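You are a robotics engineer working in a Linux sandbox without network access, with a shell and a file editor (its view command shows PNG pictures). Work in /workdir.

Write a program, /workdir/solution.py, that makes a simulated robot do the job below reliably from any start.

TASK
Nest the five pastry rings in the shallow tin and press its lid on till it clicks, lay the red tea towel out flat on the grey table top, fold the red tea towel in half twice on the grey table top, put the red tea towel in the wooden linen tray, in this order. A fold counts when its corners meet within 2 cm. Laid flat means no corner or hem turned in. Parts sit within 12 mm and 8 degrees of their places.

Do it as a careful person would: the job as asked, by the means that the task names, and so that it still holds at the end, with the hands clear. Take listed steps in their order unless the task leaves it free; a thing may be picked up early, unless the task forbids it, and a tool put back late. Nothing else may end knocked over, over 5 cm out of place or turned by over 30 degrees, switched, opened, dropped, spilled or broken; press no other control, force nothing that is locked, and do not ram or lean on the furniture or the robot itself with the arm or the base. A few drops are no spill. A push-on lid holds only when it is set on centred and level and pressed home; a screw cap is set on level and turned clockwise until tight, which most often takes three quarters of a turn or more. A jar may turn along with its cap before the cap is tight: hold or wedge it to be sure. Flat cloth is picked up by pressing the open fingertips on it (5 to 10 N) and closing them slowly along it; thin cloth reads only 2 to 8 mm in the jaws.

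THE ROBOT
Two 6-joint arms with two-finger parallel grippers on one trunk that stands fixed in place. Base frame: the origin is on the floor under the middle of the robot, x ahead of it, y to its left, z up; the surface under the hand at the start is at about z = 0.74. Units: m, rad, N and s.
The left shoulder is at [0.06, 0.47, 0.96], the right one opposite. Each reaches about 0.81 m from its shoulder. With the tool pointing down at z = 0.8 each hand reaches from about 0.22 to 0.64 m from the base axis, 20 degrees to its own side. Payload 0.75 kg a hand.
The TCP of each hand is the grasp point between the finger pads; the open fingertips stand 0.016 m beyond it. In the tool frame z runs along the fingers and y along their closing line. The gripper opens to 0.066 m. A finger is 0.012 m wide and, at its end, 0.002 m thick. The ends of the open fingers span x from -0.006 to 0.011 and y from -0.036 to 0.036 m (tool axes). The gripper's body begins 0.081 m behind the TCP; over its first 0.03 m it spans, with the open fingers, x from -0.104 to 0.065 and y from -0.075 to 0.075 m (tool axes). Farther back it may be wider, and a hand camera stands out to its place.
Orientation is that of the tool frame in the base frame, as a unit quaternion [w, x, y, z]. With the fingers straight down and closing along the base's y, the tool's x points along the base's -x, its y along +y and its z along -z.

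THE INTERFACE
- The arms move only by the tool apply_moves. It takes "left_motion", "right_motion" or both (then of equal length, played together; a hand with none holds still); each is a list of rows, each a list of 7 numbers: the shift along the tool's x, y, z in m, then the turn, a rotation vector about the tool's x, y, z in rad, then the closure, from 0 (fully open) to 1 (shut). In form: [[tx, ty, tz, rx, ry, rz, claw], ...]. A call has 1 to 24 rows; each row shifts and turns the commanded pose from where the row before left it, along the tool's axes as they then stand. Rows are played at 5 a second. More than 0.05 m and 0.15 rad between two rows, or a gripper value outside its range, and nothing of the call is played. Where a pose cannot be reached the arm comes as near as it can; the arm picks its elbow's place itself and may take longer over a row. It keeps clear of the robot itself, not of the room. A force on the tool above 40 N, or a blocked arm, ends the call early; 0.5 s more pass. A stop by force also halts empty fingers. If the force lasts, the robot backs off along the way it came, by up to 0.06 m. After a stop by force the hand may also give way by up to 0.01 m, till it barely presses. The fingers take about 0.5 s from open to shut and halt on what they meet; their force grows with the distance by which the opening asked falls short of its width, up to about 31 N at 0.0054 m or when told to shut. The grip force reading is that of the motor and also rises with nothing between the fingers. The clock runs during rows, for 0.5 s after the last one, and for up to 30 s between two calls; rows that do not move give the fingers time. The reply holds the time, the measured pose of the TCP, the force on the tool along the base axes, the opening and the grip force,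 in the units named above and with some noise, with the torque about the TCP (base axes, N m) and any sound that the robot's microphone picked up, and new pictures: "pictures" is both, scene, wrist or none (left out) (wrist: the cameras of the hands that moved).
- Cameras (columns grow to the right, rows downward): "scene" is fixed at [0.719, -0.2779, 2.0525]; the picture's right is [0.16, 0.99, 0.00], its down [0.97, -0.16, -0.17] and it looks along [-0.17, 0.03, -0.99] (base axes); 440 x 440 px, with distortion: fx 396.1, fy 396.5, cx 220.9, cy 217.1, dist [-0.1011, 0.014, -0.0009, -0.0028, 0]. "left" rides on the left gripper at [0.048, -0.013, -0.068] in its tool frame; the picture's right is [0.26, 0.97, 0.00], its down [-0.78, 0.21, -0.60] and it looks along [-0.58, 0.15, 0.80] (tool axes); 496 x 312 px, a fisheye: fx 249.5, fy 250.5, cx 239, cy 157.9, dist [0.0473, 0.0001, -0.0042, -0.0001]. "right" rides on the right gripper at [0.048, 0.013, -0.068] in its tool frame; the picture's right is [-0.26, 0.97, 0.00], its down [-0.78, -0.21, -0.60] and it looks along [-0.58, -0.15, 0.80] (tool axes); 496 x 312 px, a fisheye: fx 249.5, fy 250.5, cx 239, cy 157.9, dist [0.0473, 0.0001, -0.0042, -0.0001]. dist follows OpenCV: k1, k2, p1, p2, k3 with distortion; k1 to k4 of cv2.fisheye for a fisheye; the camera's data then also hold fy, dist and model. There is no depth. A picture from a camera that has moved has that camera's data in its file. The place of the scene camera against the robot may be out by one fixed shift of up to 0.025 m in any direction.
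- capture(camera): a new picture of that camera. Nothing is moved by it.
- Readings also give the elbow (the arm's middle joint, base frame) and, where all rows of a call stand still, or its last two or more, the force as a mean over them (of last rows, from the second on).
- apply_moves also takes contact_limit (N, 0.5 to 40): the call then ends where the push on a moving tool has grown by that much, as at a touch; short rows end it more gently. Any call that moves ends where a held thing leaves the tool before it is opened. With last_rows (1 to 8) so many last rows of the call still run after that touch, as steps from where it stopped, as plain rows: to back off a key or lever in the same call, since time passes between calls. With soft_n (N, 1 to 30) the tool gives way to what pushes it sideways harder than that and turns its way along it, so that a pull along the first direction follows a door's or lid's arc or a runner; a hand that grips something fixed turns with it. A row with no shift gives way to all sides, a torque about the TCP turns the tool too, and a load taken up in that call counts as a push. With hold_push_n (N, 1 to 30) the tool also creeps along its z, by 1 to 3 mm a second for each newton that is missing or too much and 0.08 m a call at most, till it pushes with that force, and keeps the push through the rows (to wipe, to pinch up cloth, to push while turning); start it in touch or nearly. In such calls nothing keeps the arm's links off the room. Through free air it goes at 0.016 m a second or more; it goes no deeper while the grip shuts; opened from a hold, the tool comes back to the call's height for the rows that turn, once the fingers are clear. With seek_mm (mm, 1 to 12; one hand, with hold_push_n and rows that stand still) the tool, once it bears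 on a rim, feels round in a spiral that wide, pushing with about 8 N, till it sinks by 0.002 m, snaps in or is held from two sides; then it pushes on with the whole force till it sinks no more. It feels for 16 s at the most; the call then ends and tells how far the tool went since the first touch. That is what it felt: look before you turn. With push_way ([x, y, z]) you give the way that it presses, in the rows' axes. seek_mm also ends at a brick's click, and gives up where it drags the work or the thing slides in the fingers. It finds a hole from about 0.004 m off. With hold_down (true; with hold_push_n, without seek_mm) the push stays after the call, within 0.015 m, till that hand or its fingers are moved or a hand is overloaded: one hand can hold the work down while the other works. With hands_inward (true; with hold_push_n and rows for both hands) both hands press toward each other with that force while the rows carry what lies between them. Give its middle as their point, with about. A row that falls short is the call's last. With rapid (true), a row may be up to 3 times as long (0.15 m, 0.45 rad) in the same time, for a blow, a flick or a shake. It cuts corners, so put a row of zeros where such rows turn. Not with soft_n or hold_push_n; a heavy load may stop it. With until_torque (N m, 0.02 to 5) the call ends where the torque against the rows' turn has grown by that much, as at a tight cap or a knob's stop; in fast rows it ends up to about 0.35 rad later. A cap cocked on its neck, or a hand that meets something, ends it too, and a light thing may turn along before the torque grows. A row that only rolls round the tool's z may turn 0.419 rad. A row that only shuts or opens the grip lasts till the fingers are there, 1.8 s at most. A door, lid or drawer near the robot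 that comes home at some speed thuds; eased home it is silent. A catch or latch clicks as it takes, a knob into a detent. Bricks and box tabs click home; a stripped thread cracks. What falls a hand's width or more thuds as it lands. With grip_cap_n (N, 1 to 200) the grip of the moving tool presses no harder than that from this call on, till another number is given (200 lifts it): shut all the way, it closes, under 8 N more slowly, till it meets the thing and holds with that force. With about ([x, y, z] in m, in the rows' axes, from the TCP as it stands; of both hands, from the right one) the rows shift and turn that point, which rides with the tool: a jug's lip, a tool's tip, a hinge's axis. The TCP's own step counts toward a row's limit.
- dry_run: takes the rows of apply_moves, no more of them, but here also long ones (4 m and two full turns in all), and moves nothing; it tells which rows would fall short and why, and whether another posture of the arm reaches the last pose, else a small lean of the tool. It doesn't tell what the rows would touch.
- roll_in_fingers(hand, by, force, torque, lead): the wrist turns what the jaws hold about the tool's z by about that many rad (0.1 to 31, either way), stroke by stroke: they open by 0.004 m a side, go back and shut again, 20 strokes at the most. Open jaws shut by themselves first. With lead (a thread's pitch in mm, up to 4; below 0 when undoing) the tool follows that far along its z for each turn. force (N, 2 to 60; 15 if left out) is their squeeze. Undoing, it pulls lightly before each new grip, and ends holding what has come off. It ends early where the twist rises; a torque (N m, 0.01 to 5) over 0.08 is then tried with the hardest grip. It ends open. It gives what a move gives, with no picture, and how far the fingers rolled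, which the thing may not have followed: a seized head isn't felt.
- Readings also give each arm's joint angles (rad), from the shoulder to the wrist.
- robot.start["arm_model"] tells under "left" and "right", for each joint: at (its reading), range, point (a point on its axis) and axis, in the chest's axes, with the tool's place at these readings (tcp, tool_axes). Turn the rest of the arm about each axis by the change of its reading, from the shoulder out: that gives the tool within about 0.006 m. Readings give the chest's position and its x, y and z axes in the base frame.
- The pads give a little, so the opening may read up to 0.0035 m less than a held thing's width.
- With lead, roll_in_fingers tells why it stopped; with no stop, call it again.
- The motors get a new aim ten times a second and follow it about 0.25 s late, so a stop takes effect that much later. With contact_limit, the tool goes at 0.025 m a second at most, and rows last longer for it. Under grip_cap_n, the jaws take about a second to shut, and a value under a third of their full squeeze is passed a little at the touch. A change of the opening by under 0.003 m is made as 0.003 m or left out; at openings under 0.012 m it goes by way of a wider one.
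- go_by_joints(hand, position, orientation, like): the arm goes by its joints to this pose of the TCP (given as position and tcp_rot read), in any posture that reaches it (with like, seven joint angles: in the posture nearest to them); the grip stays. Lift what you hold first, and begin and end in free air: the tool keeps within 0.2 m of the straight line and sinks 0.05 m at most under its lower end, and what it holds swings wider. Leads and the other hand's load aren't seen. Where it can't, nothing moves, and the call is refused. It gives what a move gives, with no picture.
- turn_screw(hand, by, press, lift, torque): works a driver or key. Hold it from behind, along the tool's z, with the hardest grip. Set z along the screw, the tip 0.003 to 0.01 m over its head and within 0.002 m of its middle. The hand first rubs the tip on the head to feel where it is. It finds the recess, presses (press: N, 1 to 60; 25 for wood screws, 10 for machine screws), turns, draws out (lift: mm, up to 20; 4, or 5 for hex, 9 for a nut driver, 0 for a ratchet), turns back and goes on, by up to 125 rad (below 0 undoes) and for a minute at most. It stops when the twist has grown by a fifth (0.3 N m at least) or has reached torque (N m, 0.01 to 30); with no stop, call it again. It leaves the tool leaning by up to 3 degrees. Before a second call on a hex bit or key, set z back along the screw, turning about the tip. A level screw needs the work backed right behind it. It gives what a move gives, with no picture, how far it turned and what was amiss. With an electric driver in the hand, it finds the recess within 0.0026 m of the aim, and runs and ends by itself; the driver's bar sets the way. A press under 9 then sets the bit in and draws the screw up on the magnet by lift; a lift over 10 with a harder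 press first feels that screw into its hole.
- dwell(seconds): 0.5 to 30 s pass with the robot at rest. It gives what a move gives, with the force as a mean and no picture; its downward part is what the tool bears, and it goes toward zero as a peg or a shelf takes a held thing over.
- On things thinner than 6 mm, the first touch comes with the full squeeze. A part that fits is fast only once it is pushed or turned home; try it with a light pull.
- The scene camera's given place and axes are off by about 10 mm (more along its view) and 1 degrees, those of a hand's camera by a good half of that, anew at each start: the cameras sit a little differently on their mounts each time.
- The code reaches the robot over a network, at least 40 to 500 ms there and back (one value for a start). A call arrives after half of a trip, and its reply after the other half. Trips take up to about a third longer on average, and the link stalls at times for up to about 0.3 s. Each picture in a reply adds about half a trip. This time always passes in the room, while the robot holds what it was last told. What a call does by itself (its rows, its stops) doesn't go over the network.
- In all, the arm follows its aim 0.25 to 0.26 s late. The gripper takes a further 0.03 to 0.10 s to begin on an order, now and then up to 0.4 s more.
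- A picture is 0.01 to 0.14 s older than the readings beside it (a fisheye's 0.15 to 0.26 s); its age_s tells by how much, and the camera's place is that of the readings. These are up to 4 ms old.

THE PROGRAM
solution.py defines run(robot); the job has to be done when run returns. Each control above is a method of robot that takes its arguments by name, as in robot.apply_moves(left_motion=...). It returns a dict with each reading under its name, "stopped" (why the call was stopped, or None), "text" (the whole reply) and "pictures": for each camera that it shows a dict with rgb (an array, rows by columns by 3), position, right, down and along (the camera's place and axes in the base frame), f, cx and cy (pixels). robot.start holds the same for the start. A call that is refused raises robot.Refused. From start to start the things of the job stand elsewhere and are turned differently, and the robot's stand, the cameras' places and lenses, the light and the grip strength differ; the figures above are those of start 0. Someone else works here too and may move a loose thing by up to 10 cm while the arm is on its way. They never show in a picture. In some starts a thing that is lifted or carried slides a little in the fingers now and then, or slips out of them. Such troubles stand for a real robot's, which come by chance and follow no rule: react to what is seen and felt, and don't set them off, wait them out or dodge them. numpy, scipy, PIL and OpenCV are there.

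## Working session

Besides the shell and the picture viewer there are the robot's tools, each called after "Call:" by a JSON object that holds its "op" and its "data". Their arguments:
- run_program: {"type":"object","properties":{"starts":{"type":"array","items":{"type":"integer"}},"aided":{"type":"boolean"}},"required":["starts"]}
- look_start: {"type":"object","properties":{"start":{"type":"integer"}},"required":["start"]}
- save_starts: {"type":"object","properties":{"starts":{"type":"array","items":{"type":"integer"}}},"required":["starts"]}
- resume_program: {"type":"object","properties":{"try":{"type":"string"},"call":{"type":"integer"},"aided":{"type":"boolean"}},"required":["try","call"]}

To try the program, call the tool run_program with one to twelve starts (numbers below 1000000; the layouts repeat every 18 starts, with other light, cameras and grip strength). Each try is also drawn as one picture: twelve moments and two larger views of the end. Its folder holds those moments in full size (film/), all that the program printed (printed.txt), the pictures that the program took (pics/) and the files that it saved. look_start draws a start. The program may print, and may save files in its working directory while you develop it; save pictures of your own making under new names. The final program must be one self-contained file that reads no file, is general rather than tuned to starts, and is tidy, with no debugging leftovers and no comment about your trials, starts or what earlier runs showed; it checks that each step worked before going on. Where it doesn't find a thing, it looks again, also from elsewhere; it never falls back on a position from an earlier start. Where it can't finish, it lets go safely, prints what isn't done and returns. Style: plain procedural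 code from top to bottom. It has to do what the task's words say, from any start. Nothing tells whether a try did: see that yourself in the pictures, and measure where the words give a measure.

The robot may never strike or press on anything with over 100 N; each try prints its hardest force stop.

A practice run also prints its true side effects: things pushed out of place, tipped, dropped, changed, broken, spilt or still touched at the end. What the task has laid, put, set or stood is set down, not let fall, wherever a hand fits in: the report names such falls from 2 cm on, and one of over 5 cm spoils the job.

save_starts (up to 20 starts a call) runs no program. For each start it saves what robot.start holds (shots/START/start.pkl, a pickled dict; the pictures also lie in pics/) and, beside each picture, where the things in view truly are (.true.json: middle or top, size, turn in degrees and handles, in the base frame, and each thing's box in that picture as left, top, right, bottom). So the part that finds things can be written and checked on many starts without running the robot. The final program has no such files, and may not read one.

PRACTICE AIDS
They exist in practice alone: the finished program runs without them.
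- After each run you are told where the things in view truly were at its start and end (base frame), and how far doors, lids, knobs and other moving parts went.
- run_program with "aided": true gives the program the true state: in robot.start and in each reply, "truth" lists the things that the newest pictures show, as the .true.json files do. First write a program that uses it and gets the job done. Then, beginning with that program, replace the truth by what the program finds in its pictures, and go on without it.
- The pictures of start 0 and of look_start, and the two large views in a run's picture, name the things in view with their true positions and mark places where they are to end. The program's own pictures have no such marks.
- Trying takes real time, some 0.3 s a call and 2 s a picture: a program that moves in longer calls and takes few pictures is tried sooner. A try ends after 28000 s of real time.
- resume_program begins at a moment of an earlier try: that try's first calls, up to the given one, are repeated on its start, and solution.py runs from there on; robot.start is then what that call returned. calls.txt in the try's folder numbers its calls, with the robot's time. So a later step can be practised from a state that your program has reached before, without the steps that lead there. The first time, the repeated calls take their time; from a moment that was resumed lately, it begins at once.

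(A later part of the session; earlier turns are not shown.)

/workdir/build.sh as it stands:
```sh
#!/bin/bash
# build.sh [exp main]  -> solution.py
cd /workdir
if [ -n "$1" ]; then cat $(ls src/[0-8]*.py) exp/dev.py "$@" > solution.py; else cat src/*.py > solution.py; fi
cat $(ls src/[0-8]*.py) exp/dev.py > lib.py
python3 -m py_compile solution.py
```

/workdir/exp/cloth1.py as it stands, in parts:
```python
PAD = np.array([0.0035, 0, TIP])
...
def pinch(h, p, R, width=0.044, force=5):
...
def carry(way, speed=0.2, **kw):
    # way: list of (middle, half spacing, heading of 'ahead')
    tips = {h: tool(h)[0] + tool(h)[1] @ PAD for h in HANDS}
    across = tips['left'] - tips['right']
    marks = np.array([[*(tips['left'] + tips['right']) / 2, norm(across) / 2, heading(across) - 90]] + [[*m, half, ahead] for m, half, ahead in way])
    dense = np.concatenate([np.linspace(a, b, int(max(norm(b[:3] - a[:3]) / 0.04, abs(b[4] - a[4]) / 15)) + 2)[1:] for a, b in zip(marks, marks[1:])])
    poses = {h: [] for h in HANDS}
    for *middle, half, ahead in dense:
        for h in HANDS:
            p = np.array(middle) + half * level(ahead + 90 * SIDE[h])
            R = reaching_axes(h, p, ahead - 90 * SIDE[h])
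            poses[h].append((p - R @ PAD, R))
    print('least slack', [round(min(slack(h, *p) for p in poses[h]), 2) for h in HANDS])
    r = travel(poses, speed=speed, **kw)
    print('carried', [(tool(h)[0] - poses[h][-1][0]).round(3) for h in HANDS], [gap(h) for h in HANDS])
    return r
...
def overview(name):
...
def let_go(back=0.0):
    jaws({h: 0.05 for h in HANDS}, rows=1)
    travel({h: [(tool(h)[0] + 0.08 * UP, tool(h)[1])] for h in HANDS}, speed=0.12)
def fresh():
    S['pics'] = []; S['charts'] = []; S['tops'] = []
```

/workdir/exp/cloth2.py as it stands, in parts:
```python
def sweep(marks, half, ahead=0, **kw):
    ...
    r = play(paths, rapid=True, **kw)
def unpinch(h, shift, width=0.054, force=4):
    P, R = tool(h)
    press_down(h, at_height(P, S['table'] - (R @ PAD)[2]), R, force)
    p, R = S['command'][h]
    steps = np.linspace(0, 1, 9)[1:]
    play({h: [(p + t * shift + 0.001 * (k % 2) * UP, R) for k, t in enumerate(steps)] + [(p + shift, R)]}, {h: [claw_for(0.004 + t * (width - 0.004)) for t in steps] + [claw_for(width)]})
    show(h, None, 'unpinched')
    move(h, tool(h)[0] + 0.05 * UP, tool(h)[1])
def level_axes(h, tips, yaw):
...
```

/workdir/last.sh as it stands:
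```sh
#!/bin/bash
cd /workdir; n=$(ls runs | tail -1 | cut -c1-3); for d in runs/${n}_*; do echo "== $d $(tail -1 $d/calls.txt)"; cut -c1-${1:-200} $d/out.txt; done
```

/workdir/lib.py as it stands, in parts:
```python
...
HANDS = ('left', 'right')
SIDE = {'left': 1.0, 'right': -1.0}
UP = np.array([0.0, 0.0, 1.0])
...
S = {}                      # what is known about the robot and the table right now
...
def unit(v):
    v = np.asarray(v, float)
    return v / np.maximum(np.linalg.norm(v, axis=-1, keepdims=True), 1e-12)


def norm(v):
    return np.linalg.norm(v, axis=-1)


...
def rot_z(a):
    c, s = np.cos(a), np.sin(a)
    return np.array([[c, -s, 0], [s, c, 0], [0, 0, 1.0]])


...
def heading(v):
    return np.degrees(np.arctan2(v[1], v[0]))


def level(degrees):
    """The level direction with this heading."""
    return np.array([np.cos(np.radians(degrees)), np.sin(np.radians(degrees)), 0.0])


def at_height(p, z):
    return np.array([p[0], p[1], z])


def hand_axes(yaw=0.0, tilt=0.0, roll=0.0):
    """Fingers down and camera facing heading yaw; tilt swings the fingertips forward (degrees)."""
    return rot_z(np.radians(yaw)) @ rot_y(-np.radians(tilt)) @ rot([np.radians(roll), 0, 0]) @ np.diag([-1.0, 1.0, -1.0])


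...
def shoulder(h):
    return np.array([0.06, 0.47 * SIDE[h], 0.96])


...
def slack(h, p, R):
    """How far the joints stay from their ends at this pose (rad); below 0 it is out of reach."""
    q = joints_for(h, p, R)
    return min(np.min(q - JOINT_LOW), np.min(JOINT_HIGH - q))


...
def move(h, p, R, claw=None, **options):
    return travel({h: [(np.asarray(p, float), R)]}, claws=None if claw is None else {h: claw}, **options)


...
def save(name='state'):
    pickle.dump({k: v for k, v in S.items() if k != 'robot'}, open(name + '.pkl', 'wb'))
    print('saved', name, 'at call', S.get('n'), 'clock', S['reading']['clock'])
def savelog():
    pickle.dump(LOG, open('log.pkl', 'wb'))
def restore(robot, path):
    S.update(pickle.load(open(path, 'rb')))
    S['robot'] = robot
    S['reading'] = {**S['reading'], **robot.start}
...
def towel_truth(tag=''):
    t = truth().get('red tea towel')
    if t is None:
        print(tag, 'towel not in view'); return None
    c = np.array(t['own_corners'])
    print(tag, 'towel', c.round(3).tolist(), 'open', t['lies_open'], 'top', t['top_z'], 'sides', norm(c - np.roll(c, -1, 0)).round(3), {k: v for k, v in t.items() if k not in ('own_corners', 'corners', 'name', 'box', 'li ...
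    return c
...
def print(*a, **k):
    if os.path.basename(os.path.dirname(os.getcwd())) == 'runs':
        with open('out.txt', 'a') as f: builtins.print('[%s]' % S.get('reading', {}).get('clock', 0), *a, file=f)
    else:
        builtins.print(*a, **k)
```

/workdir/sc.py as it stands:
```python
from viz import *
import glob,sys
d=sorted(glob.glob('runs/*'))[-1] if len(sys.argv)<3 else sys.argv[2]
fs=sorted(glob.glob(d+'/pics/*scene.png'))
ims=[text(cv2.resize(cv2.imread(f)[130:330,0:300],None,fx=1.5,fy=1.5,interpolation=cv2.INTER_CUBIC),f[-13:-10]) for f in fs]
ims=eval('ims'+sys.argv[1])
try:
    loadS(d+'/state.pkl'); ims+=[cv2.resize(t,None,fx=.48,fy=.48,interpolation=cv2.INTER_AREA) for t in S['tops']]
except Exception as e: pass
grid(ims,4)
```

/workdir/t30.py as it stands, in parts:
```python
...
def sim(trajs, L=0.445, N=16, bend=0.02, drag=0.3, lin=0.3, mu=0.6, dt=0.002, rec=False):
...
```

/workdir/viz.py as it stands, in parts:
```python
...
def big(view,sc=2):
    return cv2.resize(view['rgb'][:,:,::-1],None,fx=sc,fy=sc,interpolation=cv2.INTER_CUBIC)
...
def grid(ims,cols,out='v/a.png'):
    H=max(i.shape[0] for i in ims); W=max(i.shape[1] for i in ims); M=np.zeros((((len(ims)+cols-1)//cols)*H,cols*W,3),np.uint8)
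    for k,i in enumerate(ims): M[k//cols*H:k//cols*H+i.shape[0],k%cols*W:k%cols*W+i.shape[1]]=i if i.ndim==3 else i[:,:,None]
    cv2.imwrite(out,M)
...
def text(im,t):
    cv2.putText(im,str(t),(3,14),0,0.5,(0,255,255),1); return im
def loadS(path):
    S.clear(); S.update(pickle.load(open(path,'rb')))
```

```bash
cd /workdir && ./last.sh 200 ; python3 sc.py '[-8:]'
```

```text
== runs/020_start7 124 238.1 s capture
[132.5] least slack [np.float64(0.18), np.float64(0.1)]
[136.5] carried [array([ 0.001, -0.003, -0.011]), array([-0.001, -0.001,  0.002])] [0.0023, 0.0023]
[139.4] swung towel [[0.512, 0.047, 1.015], [0.5, -0.3, 0.99], [0.738, -0.303, 0.741], [0.705, 0.023, 0.741]] open 0.47 top 1.036 sides [0.348 0.344 0.328 0.336] {}
[139.4] least slack [np.float64(0.22), np.float64(0.31)]
[144.1] carried [array([-0.003,  0.002, -0.004]), array([0.001, 0.   , 0.   ])] [0.0025, 0.0023]
[144.1] laid towel [[0.278, 0.05, 0.745], [0.289, -0.298, 0.741], [0.739, -0.306, 0.741], [0.69, 0.02, 0.741]] open 0.9 top 0.771 sides [0.348 0.45  0.33  0.413] {}
[148.4] a move fell short: out of reach
[148.4] unpinched left 148.4 at [0.2682 0.0367 0.7595]  F [4.0, -4.4, 6.0] gap 0.0475 0.1
[155.6] unpinched right 155.6 at [ 0.2625 -0.2739  0.7608]  F [6.4, 2.6, 5.2] gap 0.0542 0.6
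[157.3] end towel [[0.231, 0.047, 0.741], [0.297, -0.294, 0.741], [0.738, -0.306, 0.741], [0.69, 0.019, 0.741]] open 0.93 top 0.763 sides [0.347 0.441 0.329 0.46 ] {}
[169.7] flat towel [[0.231, 0.047, 0.741], [0.297, -0.294, 0.741], [0.738, -0.306, 0.741], [0.69, 0.019, 0.741]] open 0.93 top 0.763 sides [0.347 0.441 0.329 0.46 ] {}
[169.7] saved flat at call 77 clock 169.7
[169.7] level axes right [ 0.5179 -0.286   0.7416] 88.44131579378917 0 0.39197590081087963
[181.8] press right 181.8 at [ 0.5199 -0.2811  0.7617] err [2.  1.4 4.1] F [-6.0, -1.3, 14.4] gap 0.0538 0.3
[185.7] shut 0.0027 24.8
[187.7] lifted right 187.7 at [ 0.5148 -0.2834  0.7817] err [-3.1 -0.9 24.2] F [7.3, 3.3, -4.4] gap 0.0023 25.3
[187.7] True
[187.7] level axes left [0.4596 0.019  0.7416] -93.49084154986171 10 0.07217439266473225
[200.3] press left 200.3 at [0.4636 0.0159 0.7627] err [ 4.  -2.5  4.8] F [-3.3, 3.1, 12.7] gap 0.0536 0.4
[204.3] shut 0.0045 4.4
[206.9] shut 0.0023 25.2
[209.1] lifted left 209.1 at [0.456  0.0213 0.7759] err [-3.6  2.9 17.9] F [6.0, -6.7, -5.1] gap 0.0023 24.9
[209.1] True
[209.1] pinched towel [[0.244, 0.038, 0.741], [0.329, -0.286, 0.741], [0.703, -0.319, 0.741], [0.659, 0.005, 0.741]] open 0.84 top 0.783 sides [0.335 0.375 0.327 0.416] {}
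[209.1] saved mid at call 94 clock 209.1
[209.1] least slack [np.float64(0.11), np.float64(0.5)]
[213.9] carried [array([-0.002, -0.003,  0.001]), array([-0.002,  0.001, -0.002])] [0.0023, 0.0023]
[213.9] hang towel [[0.427, 0.088, 0.824], [0.427, -0.262, 0.776], [0.404, -0.333, 0.839], [0.44, 0.006, 0.784]] open 0.08 top 1.053 sides [0.353 0.098 0.345 0.092] {}
[213.9] saved mid_hang at call 95 clock 213.9
[213.9] least slack [np.float64(0.21), np.float64(0.13)]
[219.9] carried [array([ 0.003,  0.001, -0.002]), array([-0.003,  0.005, -0.006])] [0.0023, 0.0023]
[219.9] turned towel [[0.21, -0.003, 0.849], [0.557, -0.01, 0.785], [0.634, -0.035, 0.861], [0.296, 0.001, 0.802]] open 0.09 top 1.074 sides [0.353 0.111 0.345 0.098] {}
[219.9] least slack [np.float64(-0.02), np.float64(0.02)]
[223.1] a move fell short: out of reach
[223.1] carried [array([0.04 , 0.122, 0.289]), array([-0.054,  0.3  ,  0.264])] [0.0023, 0.0023]
[223.1] laid towel [[0.259, -0.125, 0.844], [0.566, 0.034, 0.778], [0.629, 0.076, 0.861], [0.329, -0.074, 0.79]] open 0.14 top 1.061 sides [0.352 0.112 0.343 0.102] {}
[225.7] a move fell short: stopped in row 1 (right hand): the arm was blocked (forearm on the other arm); the commanded pose is now the measured one
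[228.0] fold 1 towel [[0.496, 0.014, 0.741], [0.59, 0.024, 0.84], [0.573, 0.044, 0.917], [0.567, 0.081, 0.741]] open 0.11 top 1.116 sides [0.137 0.081 0.18  0.098] {}
[236.0] a move fell short: out of reach
[237.7] a move fell short: out of reach
[237.7] saved state at call 104 clock 237.7
```

View /workdir/v/a.png

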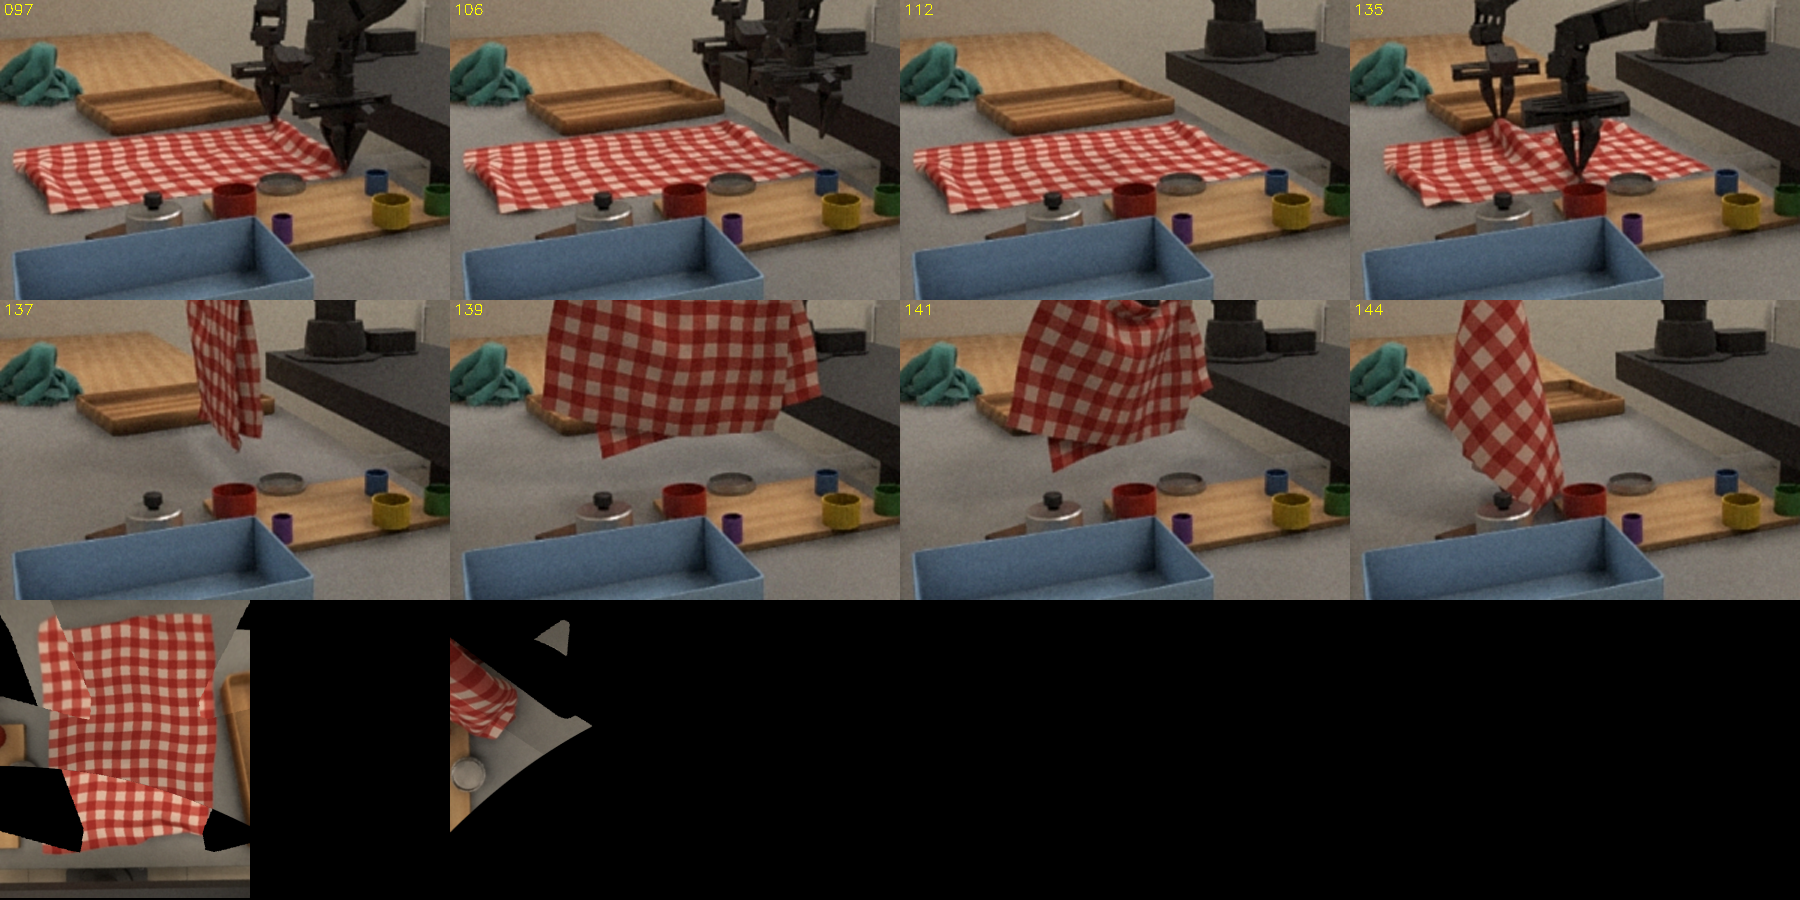

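```bash
cd /workdir && cat > t32.py <<'E'
from t30 import *
import itertools
pad=lambda r:r+r[-1:]*(12-len(r))
a=[(0.42,.5),(0.50, 0.5), (0.58, 0.5), (0.66, 0.49), (0.66, 0.48), (0.64, 0.42), (0.6, 0.36), (0.56, 0.32), (0.53, 0.28)]
T=np.array([pad(r) for r in (
     [(0.5,0.54),(0.55, 0.53), (0.60, 0.53), (0.645, 0.515), (0.65, 0.467), (0.64, 0.42), (0.61, 0.385), (0.585, 0.36)],
     [(0.42,0.54),(0.50, 0.54), (0.58, 0.54), (0.645, 0.51), (0.65, 0.44), (0.63, 0.39), (0.6, 0.36)],
     a,[(0.36,.5),(0.46, 0.5), (0.57, 0.5), (0.66, 0.49), (0.66, 0.48), (0.63, 0.41), (0.58, 0.34), (0.53, 0.28)],
     [(0.42,.5),(0.50, 0.5), (0.58, 0.5), (0.66, 0.49), (0.66, 0.49), (0.65, 0.46), (0.62, 0.39), (0.57, 0.33), (0.53, 0.28)])])
print('obs .66(t) .69(t) .765 .777 .77')
for drag,lin,bend in itertools.product((0.2,0.6,1.2),(0.2,0.8,1.5),(0.02,0.03)):
    o=sim(T,L=0.465,drag=drag,lin=lin,bend=bend,dt=0.001 if bend>.025 else .002)
    print(drag,lin,bend,o[-1,:,-1,0].round(3),o[-1,:,:,0].max(1).round(3))
E
time python3 t32.py
```

```text
obs .66(t) .69(t) .765 .777 .77
0.2 0.2 0.02 [0.7   0.683 0.751 0.756 0.74 ] [0.729 0.712 0.751 0.756 0.74 ]
0.2 0.2 0.03 [0.731 0.677 0.738 0.754 0.74 ] [0.731 0.706 0.738 0.754 0.74 ]
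0.2 0.8 0.02 [0.691 0.683 0.741 0.768 0.748] [0.721 0.712 0.741 0.768 0.748]
0.2 0.8 0.03 [0.695 0.694 0.753 0.757 0.743] [0.724 0.723 0.753 0.757 0.743]
0.2 1.5 0.02 [0.689 0.65  0.723 0.734 0.749] [0.718 0.708 0.752 0.763 0.749]
0.2 1.5 0.03 [0.688 0.651 0.731 0.736 0.74 ] [0.717 0.709 0.76  0.765 0.74 ]
0.6 0.2 0.02 [0.687 0.634 0.71  0.704 0.74 ] [0.716 0.692 0.739 0.733 0.74 ]
0.6 0.2 0.03 [0.685 0.64  0.715 0.68  0.731] [0.714 0.698 0.744 0.738 0.731]
0.6 0.8 0.02 [0.678 0.633 0.689 0.683 0.722] [0.707 0.691 0.747 0.741 0.722]
0.6 0.8 0.03 [0.664 0.634 0.687 0.678 0.714] [0.723 0.692 0.745 0.736 0.714]
0.6 1.5 0.02 [0.655 0.625 0.677 0.666 0.72 ] [0.713 0.683 0.735 0.724 0.72 ]
0.6 1.5 0.03 [0.655 0.625 0.67  0.66  0.742] [0.714 0.711 0.728 0.718 0.742]
1.2 0.2 0.02 [0.651 0.606 0.652 0.632 0.7  ] [0.709 0.693 0.711 0.719 0.729]
1.2 0.2 0.03 [0.647 0.605 0.653 0.627 0.705] [0.706 0.692 0.711 0.714 0.734]
1.2 0.8 0.02 [0.648 0.596 0.644 0.624 0.689] [0.706 0.683 0.702 0.711 0.718]
1.2 0.8 0.03 [0.641 0.595 0.637 0.615 0.687] [0.699 0.682 0.725 0.702 0.745]
1.2 1.5 0.02 [0.637 0.585 0.633 0.613 0.675] [0.695 0.673 0.72  0.7   0.733]
1.2 1.5 0.03 [0.634 0.585 0.634 0.605 0.677] [0.692 0.672 0.721 0.692 0.735]
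real	0m18.950s
user	0m19.015s
sys	0m0.024s
```

```bash
cd /workdir && cat > t33.py <<'E'
from t30 import *
import itertools
pad=lambda r:r+r[-1:]*(12-len(r))
C=[]
for x0,top,dl in itertools.product((0.40,0.46),(0.51,),(0,0.5,1,1.5,2)):
    r=[(x0+(0.64-x0)*k/3,top) for k in range(4)]
    for k in range(1,8):
        d=max(0,k-dl)*0.06
        r.append((0.64-max(0,k-1)*0.02-max(0,d-0.06)*0.45,max(top-d,0.26)))
    C.append(pad(r))
T=np.array(C)
R=[]
for (drag,lin),L in itertools.product(((0.2,0.8),(0.3,1.5),(0.6,0.8)),(0.455,0.48)):
    o=sim(T,L=L,drag=drag,lin=lin)
    R.append((o[-1,:,-1,0],o[-1,:,:,0].max(1)-o[-1,:,-1,0],o[:,:,:,0].max((0,2))))
R=np.array(R)
for i,c in enumerate(C): print(np.round(c[:8],2).tolist(),'\n   ',R[:,0,i].round(3),R[:,1,i].round(2),R[:,2,i].max().round(3))
E
time python3 t33.py
```

```text
[[0.4, 0.51], [0.48, 0.51], [0.56, 0.51], [0.64, 0.51], [0.64, 0.45], [0.59, 0.39], [0.55, 0.33], [0.5, 0.27]] 
    [0.558 0.522 0.563 0.532 0.509 0.475] [0.03 0.06 0.03 0.06 0.06 0.09] 0.749
[[0.4, 0.51], [0.48, 0.51], [0.56, 0.51], [0.64, 0.51], [0.64, 0.48], [0.61, 0.42], [0.56, 0.36], [0.51, 0.3]] 
    [0.64  0.606 0.653 0.548 0.577 0.546] [0.   0.03 0.   0.06 0.03 0.06] 0.758
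[[0.4, 0.51], [0.48, 0.51], [0.56, 0.51], [0.64, 0.51], [0.64, 0.51], [0.62, 0.45], [0.57, 0.39], [0.53, 0.33]] 
    [0.676 0.701 0.666 0.633 0.667 0.627] [0.   0.   0.   0.   0.   0.03] 0.766
[[0.4, 0.51], [0.48, 0.51], [0.56, 0.51], [0.64, 0.51], [0.64, 0.51], [0.62, 0.48], [0.59, 0.42], [0.54, 0.36]] 
    [0.668 0.701 0.685 0.71  0.687 0.704] [0. 0. 0. 0. 0. 0.] 0.759
[[0.4, 0.51], [0.48, 0.51], [0.56, 0.51], [0.64, 0.51], [0.64, 0.51], [0.62, 0.51], [0.6, 0.45], [0.55, 0.39]] 
    [0.636 0.678 0.653 0.69  0.657 0.69 ] [0. 0. 0. 0. 0. 0.] 0.757
[[0.46, 0.51], [0.52, 0.51], [0.58, 0.51], [0.64, 0.51], [0.64, 0.45], [0.59, 0.39], [0.55, 0.33], [0.5, 0.27]] 
    [0.555 0.522 0.563 0.532 0.511 0.532] [0.03 0.06 0.03 0.06 0.06 0.06] 0.736
[[0.46, 0.51], [0.52, 0.51], [0.58, 0.51], [0.64, 0.51], [0.64, 0.48], [0.61, 0.42], [0.56, 0.36], [0.51, 0.3]] 
    [0.641 0.605 0.646 0.548 0.576 0.545] [0.   0.03 0.   0.06 0.03 0.06] 0.736
[[0.46, 0.51], [0.52, 0.51], [0.58, 0.51], [0.64, 0.51], [0.64, 0.51], [0.62, 0.45], [0.57, 0.39], [0.53, 0.33]] 
    [0.677 0.706 0.672 0.695 0.674 0.626] [0.   0.   0.   0.   0.   0.03] 0.734
[[0.46, 0.51], [0.52, 0.51], [0.58, 0.51], [0.64, 0.51], [0.64, 0.51], [0.62, 0.48], [0.59, 0.42], [0.54, 0.36]] 
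    [0.667 0.697 0.677 0.701 0.678 0.697] [0. 0. 0. 0. 0. 0.] 0.735
[[0.46, 0.51], [0.52, 0.51], [0.58, 0.51], [0.64, 0.51], [0.64, 0.51], [0.62, 0.51], [0.6, 0.45], [0.55, 0.39]] 
    [0.633 0.674 0.646 0.68  0.649 0.681] [0. 0. 0. 0. 0. 0.] 0.733
real	0m3.909s
user	0m3.991s
sys	0m0.016s
```

```bash
cd /workdir && python3 - <<'E'
import re
s=open('exp/cloth1.py').read()
s=s.replace("heading(across) - 90]] +","heading(rot_z(-np.pi / 2) @ across)]] +")
open('exp/cloth1.py','w').write(s)
s=open('exp/cloth2.py').read()
s=s.replace("def unpinch(h, shift, width=0.054","def unpinch(h, shift, width=0.066")
open('exp/cloth2.py','w').write(s)
E
cat > exp/e16.py <<'E'
def run(robot):
    restore(robot, '/workdir/runs/017_start7/held.pkl'); fresh()
    y = -0.12; z = S['table']; half = 0.16
    carry([((0.40, y, z + 0.51), half, 0)], rest=8)
    sweep([(x, y, z + u) for x, u in [(0.48, .51), (0.56, .51), (0.64, .51), (0.645, .51), (0.64, .48), (0.62, .41), (0.58, .34), (0.53, .28)]], half)
    towel_truth('swung')
    carry([((0.36, y, z + 0.12), half, 0), ((0.272, y, z + 0.04), half, 0), ((0.292, y, z + 0.008), half, 0)], speed=0.12)
    towel_truth('laid')
    for h in HANDS: unpinch(h, np.array([-0.02, 0, 0]))
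    towel_truth('end')
    overview('top')
    c = towel_truth('flat'); save('flat')
    for h, a, b in (('right', 1, 2), ('left', 0, 3)):
        yaw = heading(c[b] - c[a]) - 90 * SIDE[h]
        p = at_height((c[a] + c[b]) / 2 + 0.014 * level(yaw), z)
        R = level_axes(h, p, yaw)
        move(h, p - R @ PAD + 0.08 * UP, R)
        print(pinch(h, p, R, 0.054, 8))
    c = towel_truth('pinched'); save('mid')
    carry([((0.45, y, z + 0.15), half, 0), ((0.43, y, z + 0.3), half, 0)], rest=4)
    c = towel_truth('hang'); save('mid_hang')
    carry([((0.43, -0.0, z + 0.3), half, 90)], rest=4)
    c = towel_truth('turned')
    carry([((0.44, -0.01, z + 0.23), half, 90), ((0.44, -0.06, z + 0.19), half, 90), ((0.44, -0.21, z + 0.02), half, 90)], rest=1, speed=0.12)
    c = towel_truth('laid')
    let_go()
    c = towel_truth('fold 1')
    overview('top')
    save(); savelog()
E
./build.sh exp/cloth1.py exp/cloth2.py exp/e16.py
```

```text
(no output)
```

Call:
{"op": "resume_program", "data": {"try": "017_start7", "call": 70, "aided": true}}

```text
start 7: the program ran to its end; ended at 249 s after 52 calls; force stops 0; side effects: none; picture: runs/021_start7/film.png
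truly, at the start (base frame, m): shallow tin middle [0.401, 0.094, 0.759], turned -3.0 degrees; purple pastry ring middle [0.465, 0.269, 0.767], turned 14.0 degrees; blue pastry ring middle [0.29, 0.167, 0.767], turned -96.0 degrees; green pastry ring middle [0.25, 0.262, 0.767], turned -18.0 degrees; yellow pastry ring middle [0.323, 0.269, 0.767], turned -131.0 degrees; red pastry ring middle [0.487, 0.156, 0.767], turned 73.0 degrees; deep tin lid middle [0.595, 0.187, 0.775], turned 37.0 degrees; red tea towel middle [0.437, -0.121, 0.757], its own corners [[0.315, -0.047, 0.77], [0.35, -0.241, 0.741], [0.578, -0.209, 0.755], [0.561, -0.054, 0.741]], 25% lying open; grey table top top [0.598, -0.123, 0.74], turned -90.0 degrees; linen tray top [0.422, -0.475, 0.746], turned -81.0 degrees; pastry board middle [0.378, 0.187, 0.746], turned -90.0 degrees; wooden coaster middle [0.614, 0.172, 0.744], turned -68.0 degrees; wooden linen tray middle [0.422, -0.475, 0.757], turned -81.0 degrees; blue washing tub middle [0.632, 0.391, 0.772], turned -90.0 degrees
truly, at the end (base frame, m): shallow tin middle [0.401, 0.094, 0.759], turned -3.0 degrees; purple pastry ring middle [0.465, 0.269, 0.767], turned 14.0 degrees; blue pastry ring middle [0.29, 0.167, 0.767], turned -96.0 degrees; green pastry ring middle [0.25, 0.262, 0.767], turned -18.0 degrees; yellow pastry ring middle [0.323, 0.269, 0.767], turned -131.0 degrees; red pastry ring middle [0.487, 0.156, 0.767], turned 73.0 degrees; deep tin lid middle [0.595, 0.187, 0.775], turned 37.0 degrees; red tea towel middle [0.433, -0.117, 0.745], its own corners [[0.259, -0.006, 0.741], [0.611, -0.014, 0.741], [0.602, -0.01, 0.741], [0.256, 0.005, 0.741]], 46% lying open; grey table top top [0.598, -0.123, 0.74],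 turned -90.0 degrees; linen tray top [0.422, -0.475, 0.746], turned -81.0 degrees; pastry board middle [0.378, 0.187, 0.746], turned -90.0 degrees; wooden linen tray middle [0.422, -0.475, 0.757], turned -81.0 degrees; wooden coaster middle [0.614, 0.172, 0.744], turned -68.0 degrees
```

```bash
cd /workdir && ./last.sh 200 ; python3 sc.py '[-10:]'
```

```text
== runs/021_start7 122 249.1 s apply_moves
[132.5] least slack [np.float64(0.18), np.float64(0.14)]
[136.5] carried [array([-0.001,  0.001, -0.001]), array([-0.003, -0.002,  0.001])] [0.0023, 0.0023]
[139.5] swung towel [[0.53, 0.047, 1.013], [0.521, -0.3, 0.99], [0.759, -0.303, 0.743], [0.771, 0.048, 0.741]] open 0.51 top 1.035 sides [0.348 0.343 0.351 0.363] {}
[139.5] least slack [np.float64(0.12), np.float64(0.31)]
[145.2] carried [array([-0.001,  0.001, -0.002]), array([ 0.001,  0.001, -0.   ])] [0.0025, 0.0023]
[145.2] laid towel [[0.289, 0.049, 0.743], [0.268, -0.295, 0.741], [0.731, -0.308, 0.743], [0.735, 0.045, 0.741]] open 0.94 top 0.763 sides [0.345 0.463 0.353 0.446] {}
[150.0] unpinched left 150.0 at [0.2786 0.0354 0.7598]  F [4.9, -8.1, 5.5] gap 0.0661 0.6
[156.0] unpinched right 156.0 at [ 0.2793 -0.2729  0.7602]  F [6.0, 1.5, 5.4] gap 0.0655 0.1
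[157.7] end towel [[0.252, 0.057, 0.741], [0.221, -0.291, 0.741], [0.731, -0.308, 0.743], [0.735, 0.045, 0.741]] open 0.98 top 0.759 sides [0.349 0.51  0.353 0.483] {}
[169.9] flat towel [[0.252, 0.057, 0.741], [0.221, -0.291, 0.741], [0.731, -0.308, 0.743], [0.735, 0.045, 0.741]] open 0.98 top 0.759 sides [0.349 0.51  0.353 0.483] {}
[169.9] saved flat at call 76 clock 169.9
[169.9] level axes right [ 0.4765 -0.2855  0.7416] 88.09084756700362 0 0.48919164123123426
[180.2] press right 180.2 at [ 0.4772 -0.2807  0.7614] err [0.6 1.3 3.8] F [-7.3, -3.5, 12.1] gap 0.0538 0.0
[184.1] shut 0.0029 5.7
[186.6] shut 0.0025 24.4
[188.8] lifted right 188.8 at [ 0.4747 -0.2816  0.7846] err [-1.9  0.4 27. ] F [6.2, 2.1, -4.2] gap 0.0025 25.5
[188.8] True
[188.8] level axes left [0.4932 0.037  0.7416] -91.42320484663313 14 0.06229456511156162
[199.9] press left 199.9 at [0.4948 0.036  0.7631] err [ 1.7 -1.5  5.1] F [-1.5, 1.9, 13.9] gap 0.0536 0.1
[204.0] shut 0.0086 3.8
[206.7] shut 0.0074 4.1
[209.8] shut 0.0025 17.8
[212.0] lifted left 212.0 at [0.491  0.0402 0.7773] err [-2.1  2.7 19.3] F [15.2, -13.4, -4.4] gap 0.0025 17.4
[212.0] True
[212.0] pinched towel [[0.244, 0.052, 0.741], [0.24, -0.302, 0.741], [0.696, -0.312, 0.743], [0.707, 0.041, 0.741]] open 0.91 top 0.783 sides [0.354 0.456 0.353 0.463] {}
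[212.0] saved mid at call 95 clock 212.0
[212.0] least slack [np.float64(0.11), np.float64(0.5)]
[216.9] carried [array([-0.001, -0.001, -0.001]), array([-0.002, -0.002,  0.   ])] [0.0025, 0.0025]
[216.9] hang towel [[0.438, 0.044, 0.782], [0.419, -0.308, 0.799], [0.432, -0.295, 0.801], [0.448, 0.055, 0.814]] open 0.07 top 1.055 sides [0.353 0.018 0.351 0.035] {}
[216.9] saved mid_hang at call 96 clock 216.9
[216.9] least slack [np.float64(0.19), np.float64(0.19)]
[222.8] carried [array([ 0.   , -0.   , -0.006]), array([-0.001,  0.002, -0.01 ])] [0.0023, 0.0025]
[222.8] turned towel [[0.249, -0.006, 0.783], [0.603, -0.009, 0.788], [0.602, 0.0, 0.804], [0.251, 0.002, 0.809]] open 0.08 top 1.05 sides [0.354 0.018 0.351 0.027] {}
[222.8] least slack [np.float64(0.08), np.float64(0.12)]
[228.8] carried [array([-0.001,  0.005, -0.009]), array([-0.001,  0.001, -0.006])] [0.0023, 0.0025]
[228.8] laid towel [[0.259, -0.007, 0.741], [0.611, -0.014, 0.741], [0.602, -0.01, 0.741], [0.256, 0.004, 0.741]] open 0.45 top 0.768 sides [0.352 0.01  0.346 0.011] {}
[234.2] fold 1 towel [[0.259, -0.006, 0.741], [0.611, -0.014, 0.741], [0.602, -0.01, 0.741], [0.256, 0.005, 0.741]] open 0.46 top 0.764 sides [0.352 0.01  0.346 0.011] {}
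[249.1] saved state at call 104 clock 249.1
```

View /workdir/v/a.png

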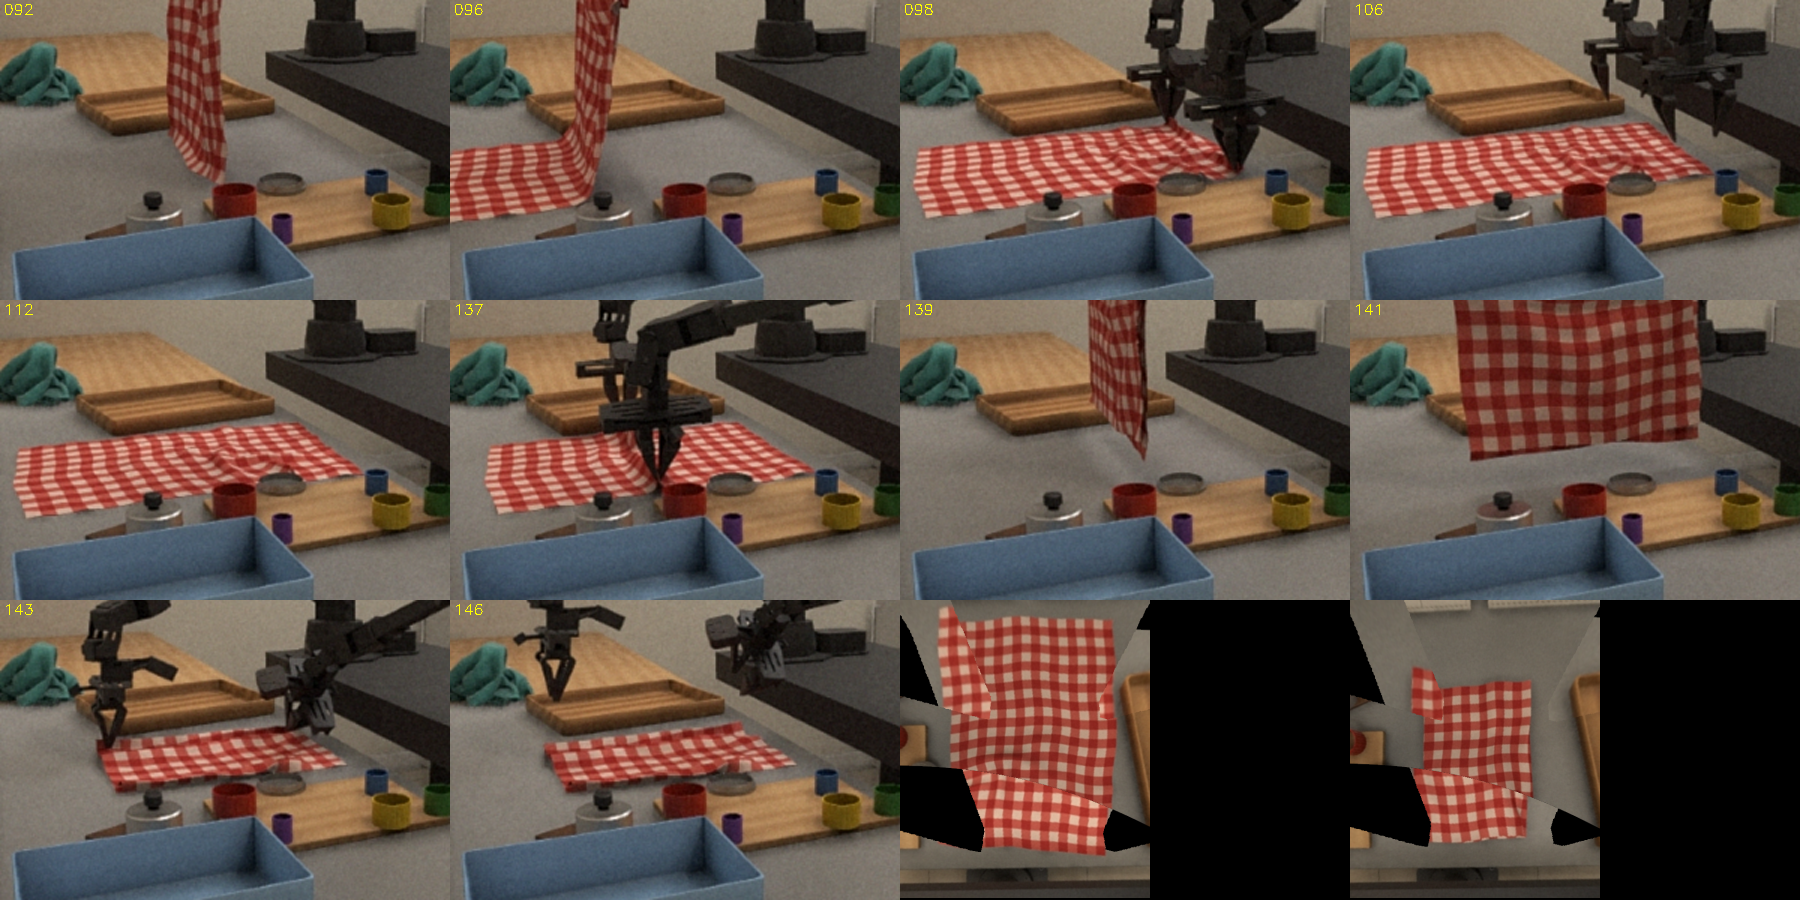

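```bash
cd /workdir
cat >> exp/cloth2.py <<'E'
def reaching_axes(h, tips, yaw):
    best = (-9, None)
    outward = level(heading(tips - shoulder(h)))
    for tilt in np.radians(np.arange(0, 112, 2)):
        z = np.sin(tilt) * outward - np.cos(tilt) * UP
        z = unit(z + max(0, np.sin(np.radians(S.get('lean', 0))) - z @ level(yaw)) * level(yaw))
        y = unit(np.cross(level(yaw), z))
        R = np.array([np.cross(y, z), y, z]).T
        room = slack(h, tips - R @ PAD, R)
        if room > best[0]: best = (room, R)
        if room > 0.1: break
    return best[1]
def level_axes(h, tips, yaw):
    best = (-9, None)
    for tilt in range(S.get('lean', 0), 50, 2):
        R = hand_axes(yaw, tilt)
        room = min(slack(h, tips - R @ PAD - dz * UP, R) for dz in (0, 0.012))
        if room > best[0]: best = (room, R)
        if room > 0.05: break
    print('level axes', h, tips, yaw, tilt, best[0])
    return best[1]
def spread(c):
    return max(norm(a - b) for a in c for b in c).round(3)
E
cat > exp/e17.py <<'E'
def run(robot):
    restore(robot, '/workdir/runs/021_start7/state.pkl'); fresh()
    z = S['table'] = 0.742
    c = towel_truth('half')
    S['lean'] = 16
    mid = c.mean(0)[0]
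    for h, y in (('right', -0.215), ('left', -0.03)):
        yaw = -90 * SIDE[h]
        p = np.array([mid, y, z + 0.002])
        R = level_axes(h, p, yaw)
        move(h, p - R @ PAD + 0.08 * UP, R)
        print(pinch(h, p, R, 0.06, 8))
        towel_truth('pinched')
    save('mid')
    y, half = -0.1225, 0.0925
    carry([((0.45, y, z + 0.12), half, 0), ((0.5, y, z + 0.22), half, 0)], rest=4)
    c = towel_truth('hang'); save('mid_hang')
    carry([((0.49, y, z + 0.17), half, 0), ((0.44, y, z + 0.13), half, 0), ((0.33, y, z + 0.015), half, 0)], rest=1, speed=0.12)
    c = towel_truth('laid')
    let_go()
    c = towel_truth('fold 2'); print(spread(c))
    overview('top')
    save(); savelog()
E
./build.sh exp/cloth1.py exp/cloth2.py exp/e17.py
```

```text
(no output)
```

Call:
{"op": "resume_program", "data": {"try": "021_start7", "call": 122, "aided": true}}

```text
start 7: the program ran to its end; ended at 312 s after 30 calls; force stops 0; side effects: none; picture: runs/022_start7/film.png
truly, at the start (base frame, m): shallow tin middle [0.401, 0.094, 0.759], turned -3.0 degrees; purple pastry ring middle [0.465, 0.269, 0.767], turned 14.0 degrees; blue pastry ring middle [0.29, 0.167, 0.767], turned -96.0 degrees; green pastry ring middle [0.25, 0.262, 0.767], turned -18.0 degrees; yellow pastry ring middle [0.323, 0.269, 0.767], turned -131.0 degrees; red pastry ring middle [0.487, 0.156, 0.767], turned 73.0 degrees; deep tin lid middle [0.595, 0.187, 0.775], turned 37.0 degrees; red tea towel middle [0.437, -0.121, 0.757], its own corners [[0.315, -0.047, 0.77], [0.35, -0.241, 0.741], [0.578, -0.209, 0.755], [0.561, -0.054, 0.741]], 25% lying open; grey table top top [0.598, -0.123, 0.74], turned -90.0 degrees; linen tray top [0.422, -0.475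, 0.746], turned -81.0 degrees; pastry board middle [0.378, 0.187, 0.746], turned -90.0 degrees; wooden coaster middle [0.614, 0.172, 0.744], turned -68.0 degrees; wooden linen tray middle [0.422, -0.475, 0.757], turned -81.0 degrees; blue washing tub middle [0.632, 0.391, 0.772], turned -90.0 degrees
truly, at the end (base frame, m): shallow tin middle [0.401, 0.094, 0.759], turned -3.0 degrees; purple pastry ring middle [0.465, 0.269, 0.767], turned 14.0 degrees; blue pastry ring middle [0.29, 0.167, 0.767], turned -96.0 degrees; green pastry ring middle [0.25, 0.262, 0.767], turned -18.0 degrees; yellow pastry ring middle [0.323, 0.269, 0.767], turned -131.0 degrees; red pastry ring middle [0.487, 0.156, 0.767], turned 73.0 degrees; deep tin lid middle [0.595, 0.187, 0.775], turned 37.0 degrees; red tea towel middle [0.389, -0.113, 0.749], its own corners [[0.475, 0.001, 0.741], [0.485, 0.008, 0.741], [0.462, 0.032, 0.741], [0.448, -0.013, 0.741]], 27% lying open; grey table top top [0.598, -0.123, 0.74], turned -90.0 degrees; linen tray top [0.422, -0.475, 0.746], turned -81.0 degrees; pastry board middle [0.378, 0.187, 0.746], turned -90.0 degrees; wooden linen tray middle [0.422, -0.475, 0.757], turned -81.0 degrees; wooden coaster middle [0.614, 0.172, 0.744], turned -68.0 degrees
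```

```bash
cd /workdir && ./last.sh 200 ; python3 sc.py '[-6:]'
```

```text
== runs/022_start7 152 311.4 s apply_moves
[249.1] half towel [[0.259, -0.006, 0.741], [0.611, -0.014, 0.741], [0.602, -0.01, 0.741], [0.256, 0.005, 0.741]] open 0.46 top 0.764 sides [0.352 0.01  0.346 0.011] {}
[249.1] level axes right [ 0.432 -0.215  0.744] 90.0 16 0.40982979267195385
[259.5] press right 259.5 at [ 0.4354 -0.2132  0.7634] err [3.4 2.8 3.1] F [-8.1, -5.3, 12.1] gap 0.0603 1.1
[263.3] shut 0.004 24.9
[265.2] lifted right 265.2 at [ 0.4298 -0.2162  0.7863] err [-2.2 -0.2 25.9] F [7.0, 3.8, -4.8] gap 0.004 24.8
[265.2] True
[265.2] pinched towel [[0.258, -0.018, 0.741], [0.612, -0.025, 0.741], [0.601, -0.007, 0.741], [0.254, -0.011, 0.741]] open 0.45 top 0.791 sides [0.354 0.021 0.347 0.008] {}
[265.2] level axes left [ 0.432 -0.03   0.744] -90.0 16 0.06672626799069725
[276.9] press left 276.9 at [ 0.4338 -0.0302  0.7637] err [ 1.8 -1.2  3.4] F [-7.1, 10.3, 10.5] gap 0.0596 0.0
[280.8] shut 0.0045 8.2
[283.3] shut 0.0032 24.9
[285.4] lifted left 285.4 at [ 0.4311 -0.0268  0.7803] err [-0.9  2.2 20. ] F [7.5, -8.9, -4.7] gap 0.0032 24.6
[285.4] True
[285.4] pinched towel [[0.275, -0.007, 0.741], [0.586, -0.005, 0.741], [0.561, 0.019, 0.741], [0.272, -0.001, 0.741]] open 0.44 top 0.793 sides [0.311 0.035 0.29  0.007] {}
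[285.4] saved mid at call 119 clock 285.4
[285.4] least slack [np.float64(0.13), np.float64(0.57)]
[289.7] carried [array([-0.   ,  0.002, -0.005]), array([-0.001, -0.001, -0.004])] [0.0032, 0.004]
[289.7] hang towel [[0.491, -0.004, 0.794], [0.511, 0.002, 0.792], [0.497, 0.02, 0.818], [0.462, -0.023, 0.799]] open 0.08 top 0.977 sides [0.021 0.035 0.059 0.035] {}
[289.7] saved mid_hang at call 120 clock 289.7
[289.7] least slack [np.float64(0.1), np.float64(0.26)]
[294.9] carried [array([-0.   ,  0.002, -0.005]), array([ 0.001, -0.   ,  0.001])] [0.0032, 0.004]
[294.9] laid towel [[0.476, -0.003, 0.741], [0.485, 0.003, 0.741], [0.461, 0.027, 0.741], [0.449, -0.016, 0.741]] open 0.26 top 0.781 sides [0.011 0.034 0.045 0.03 ] {}
[300.2] fold 2 towel [[0.475, 0.001, 0.741], [0.485, 0.008, 0.741], [0.462, 0.032, 0.741], [0.448, -0.013, 0.741]] open 0.27 top 0.777 sides [0.012 0.033 0.047 0.03 ] {}
[300.2] 0.047
[311.4] saved state at call 126 clock 311.4
```

View /workdir/v/a.png

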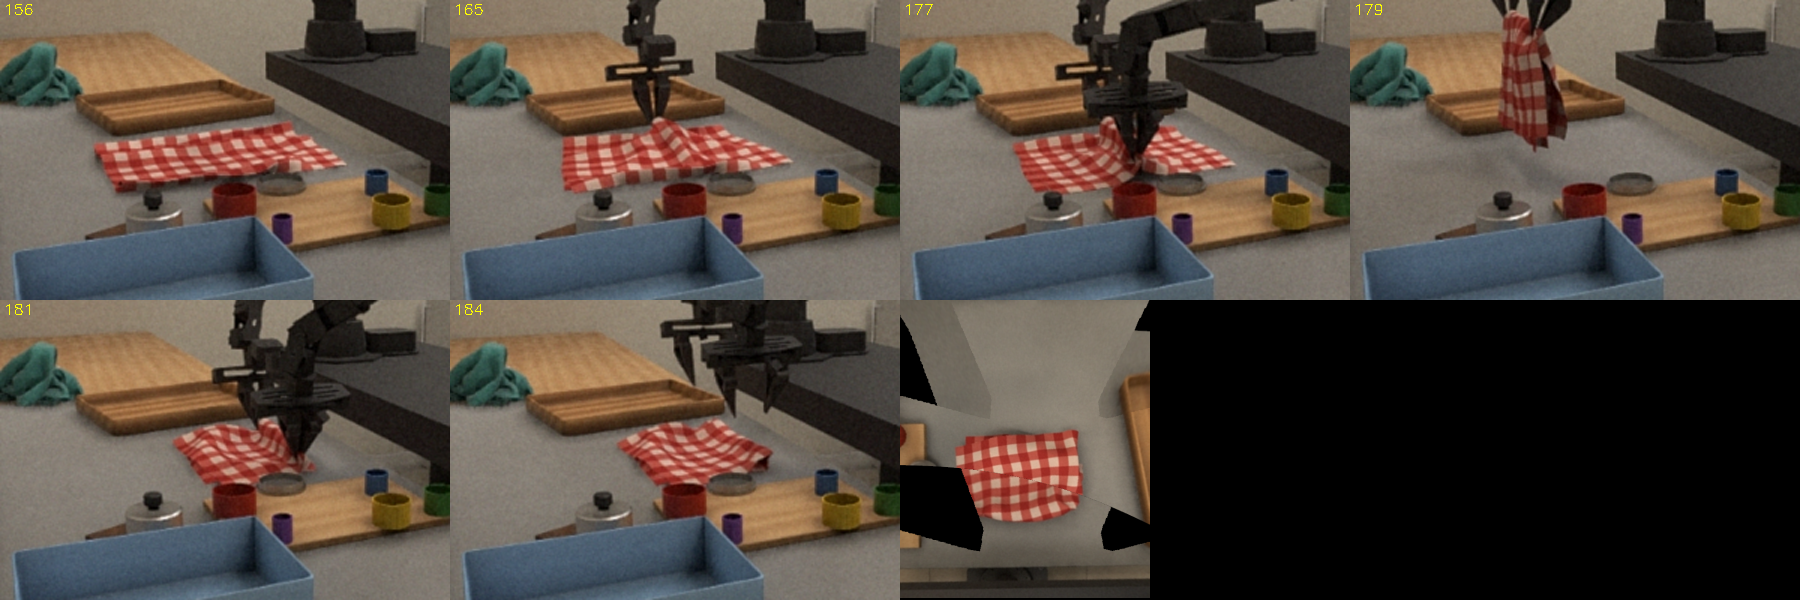

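```bash
cd /workdir && python3 - <<'E'
from viz import *
ims=[]
for d in ('runs/021_start7','runs/022_start7'):
    loadS(d+'/state.pkl')
    ims+=[text(cv2.resize(v['rgb'][0:312,60:440,::-1],None,fx=1.2,fy=1.2,interpolation=cv2.INTER_CUBIC),f"{k} {v['hand'][0]} gap {v['gap']*1000:.1f}") for k,v in enumerate(S['pics'])]
    ims+=[big(v,1)[:,20:476] for v in S['top']]
grid(ims,4)
E
```

```text
(no output)
```

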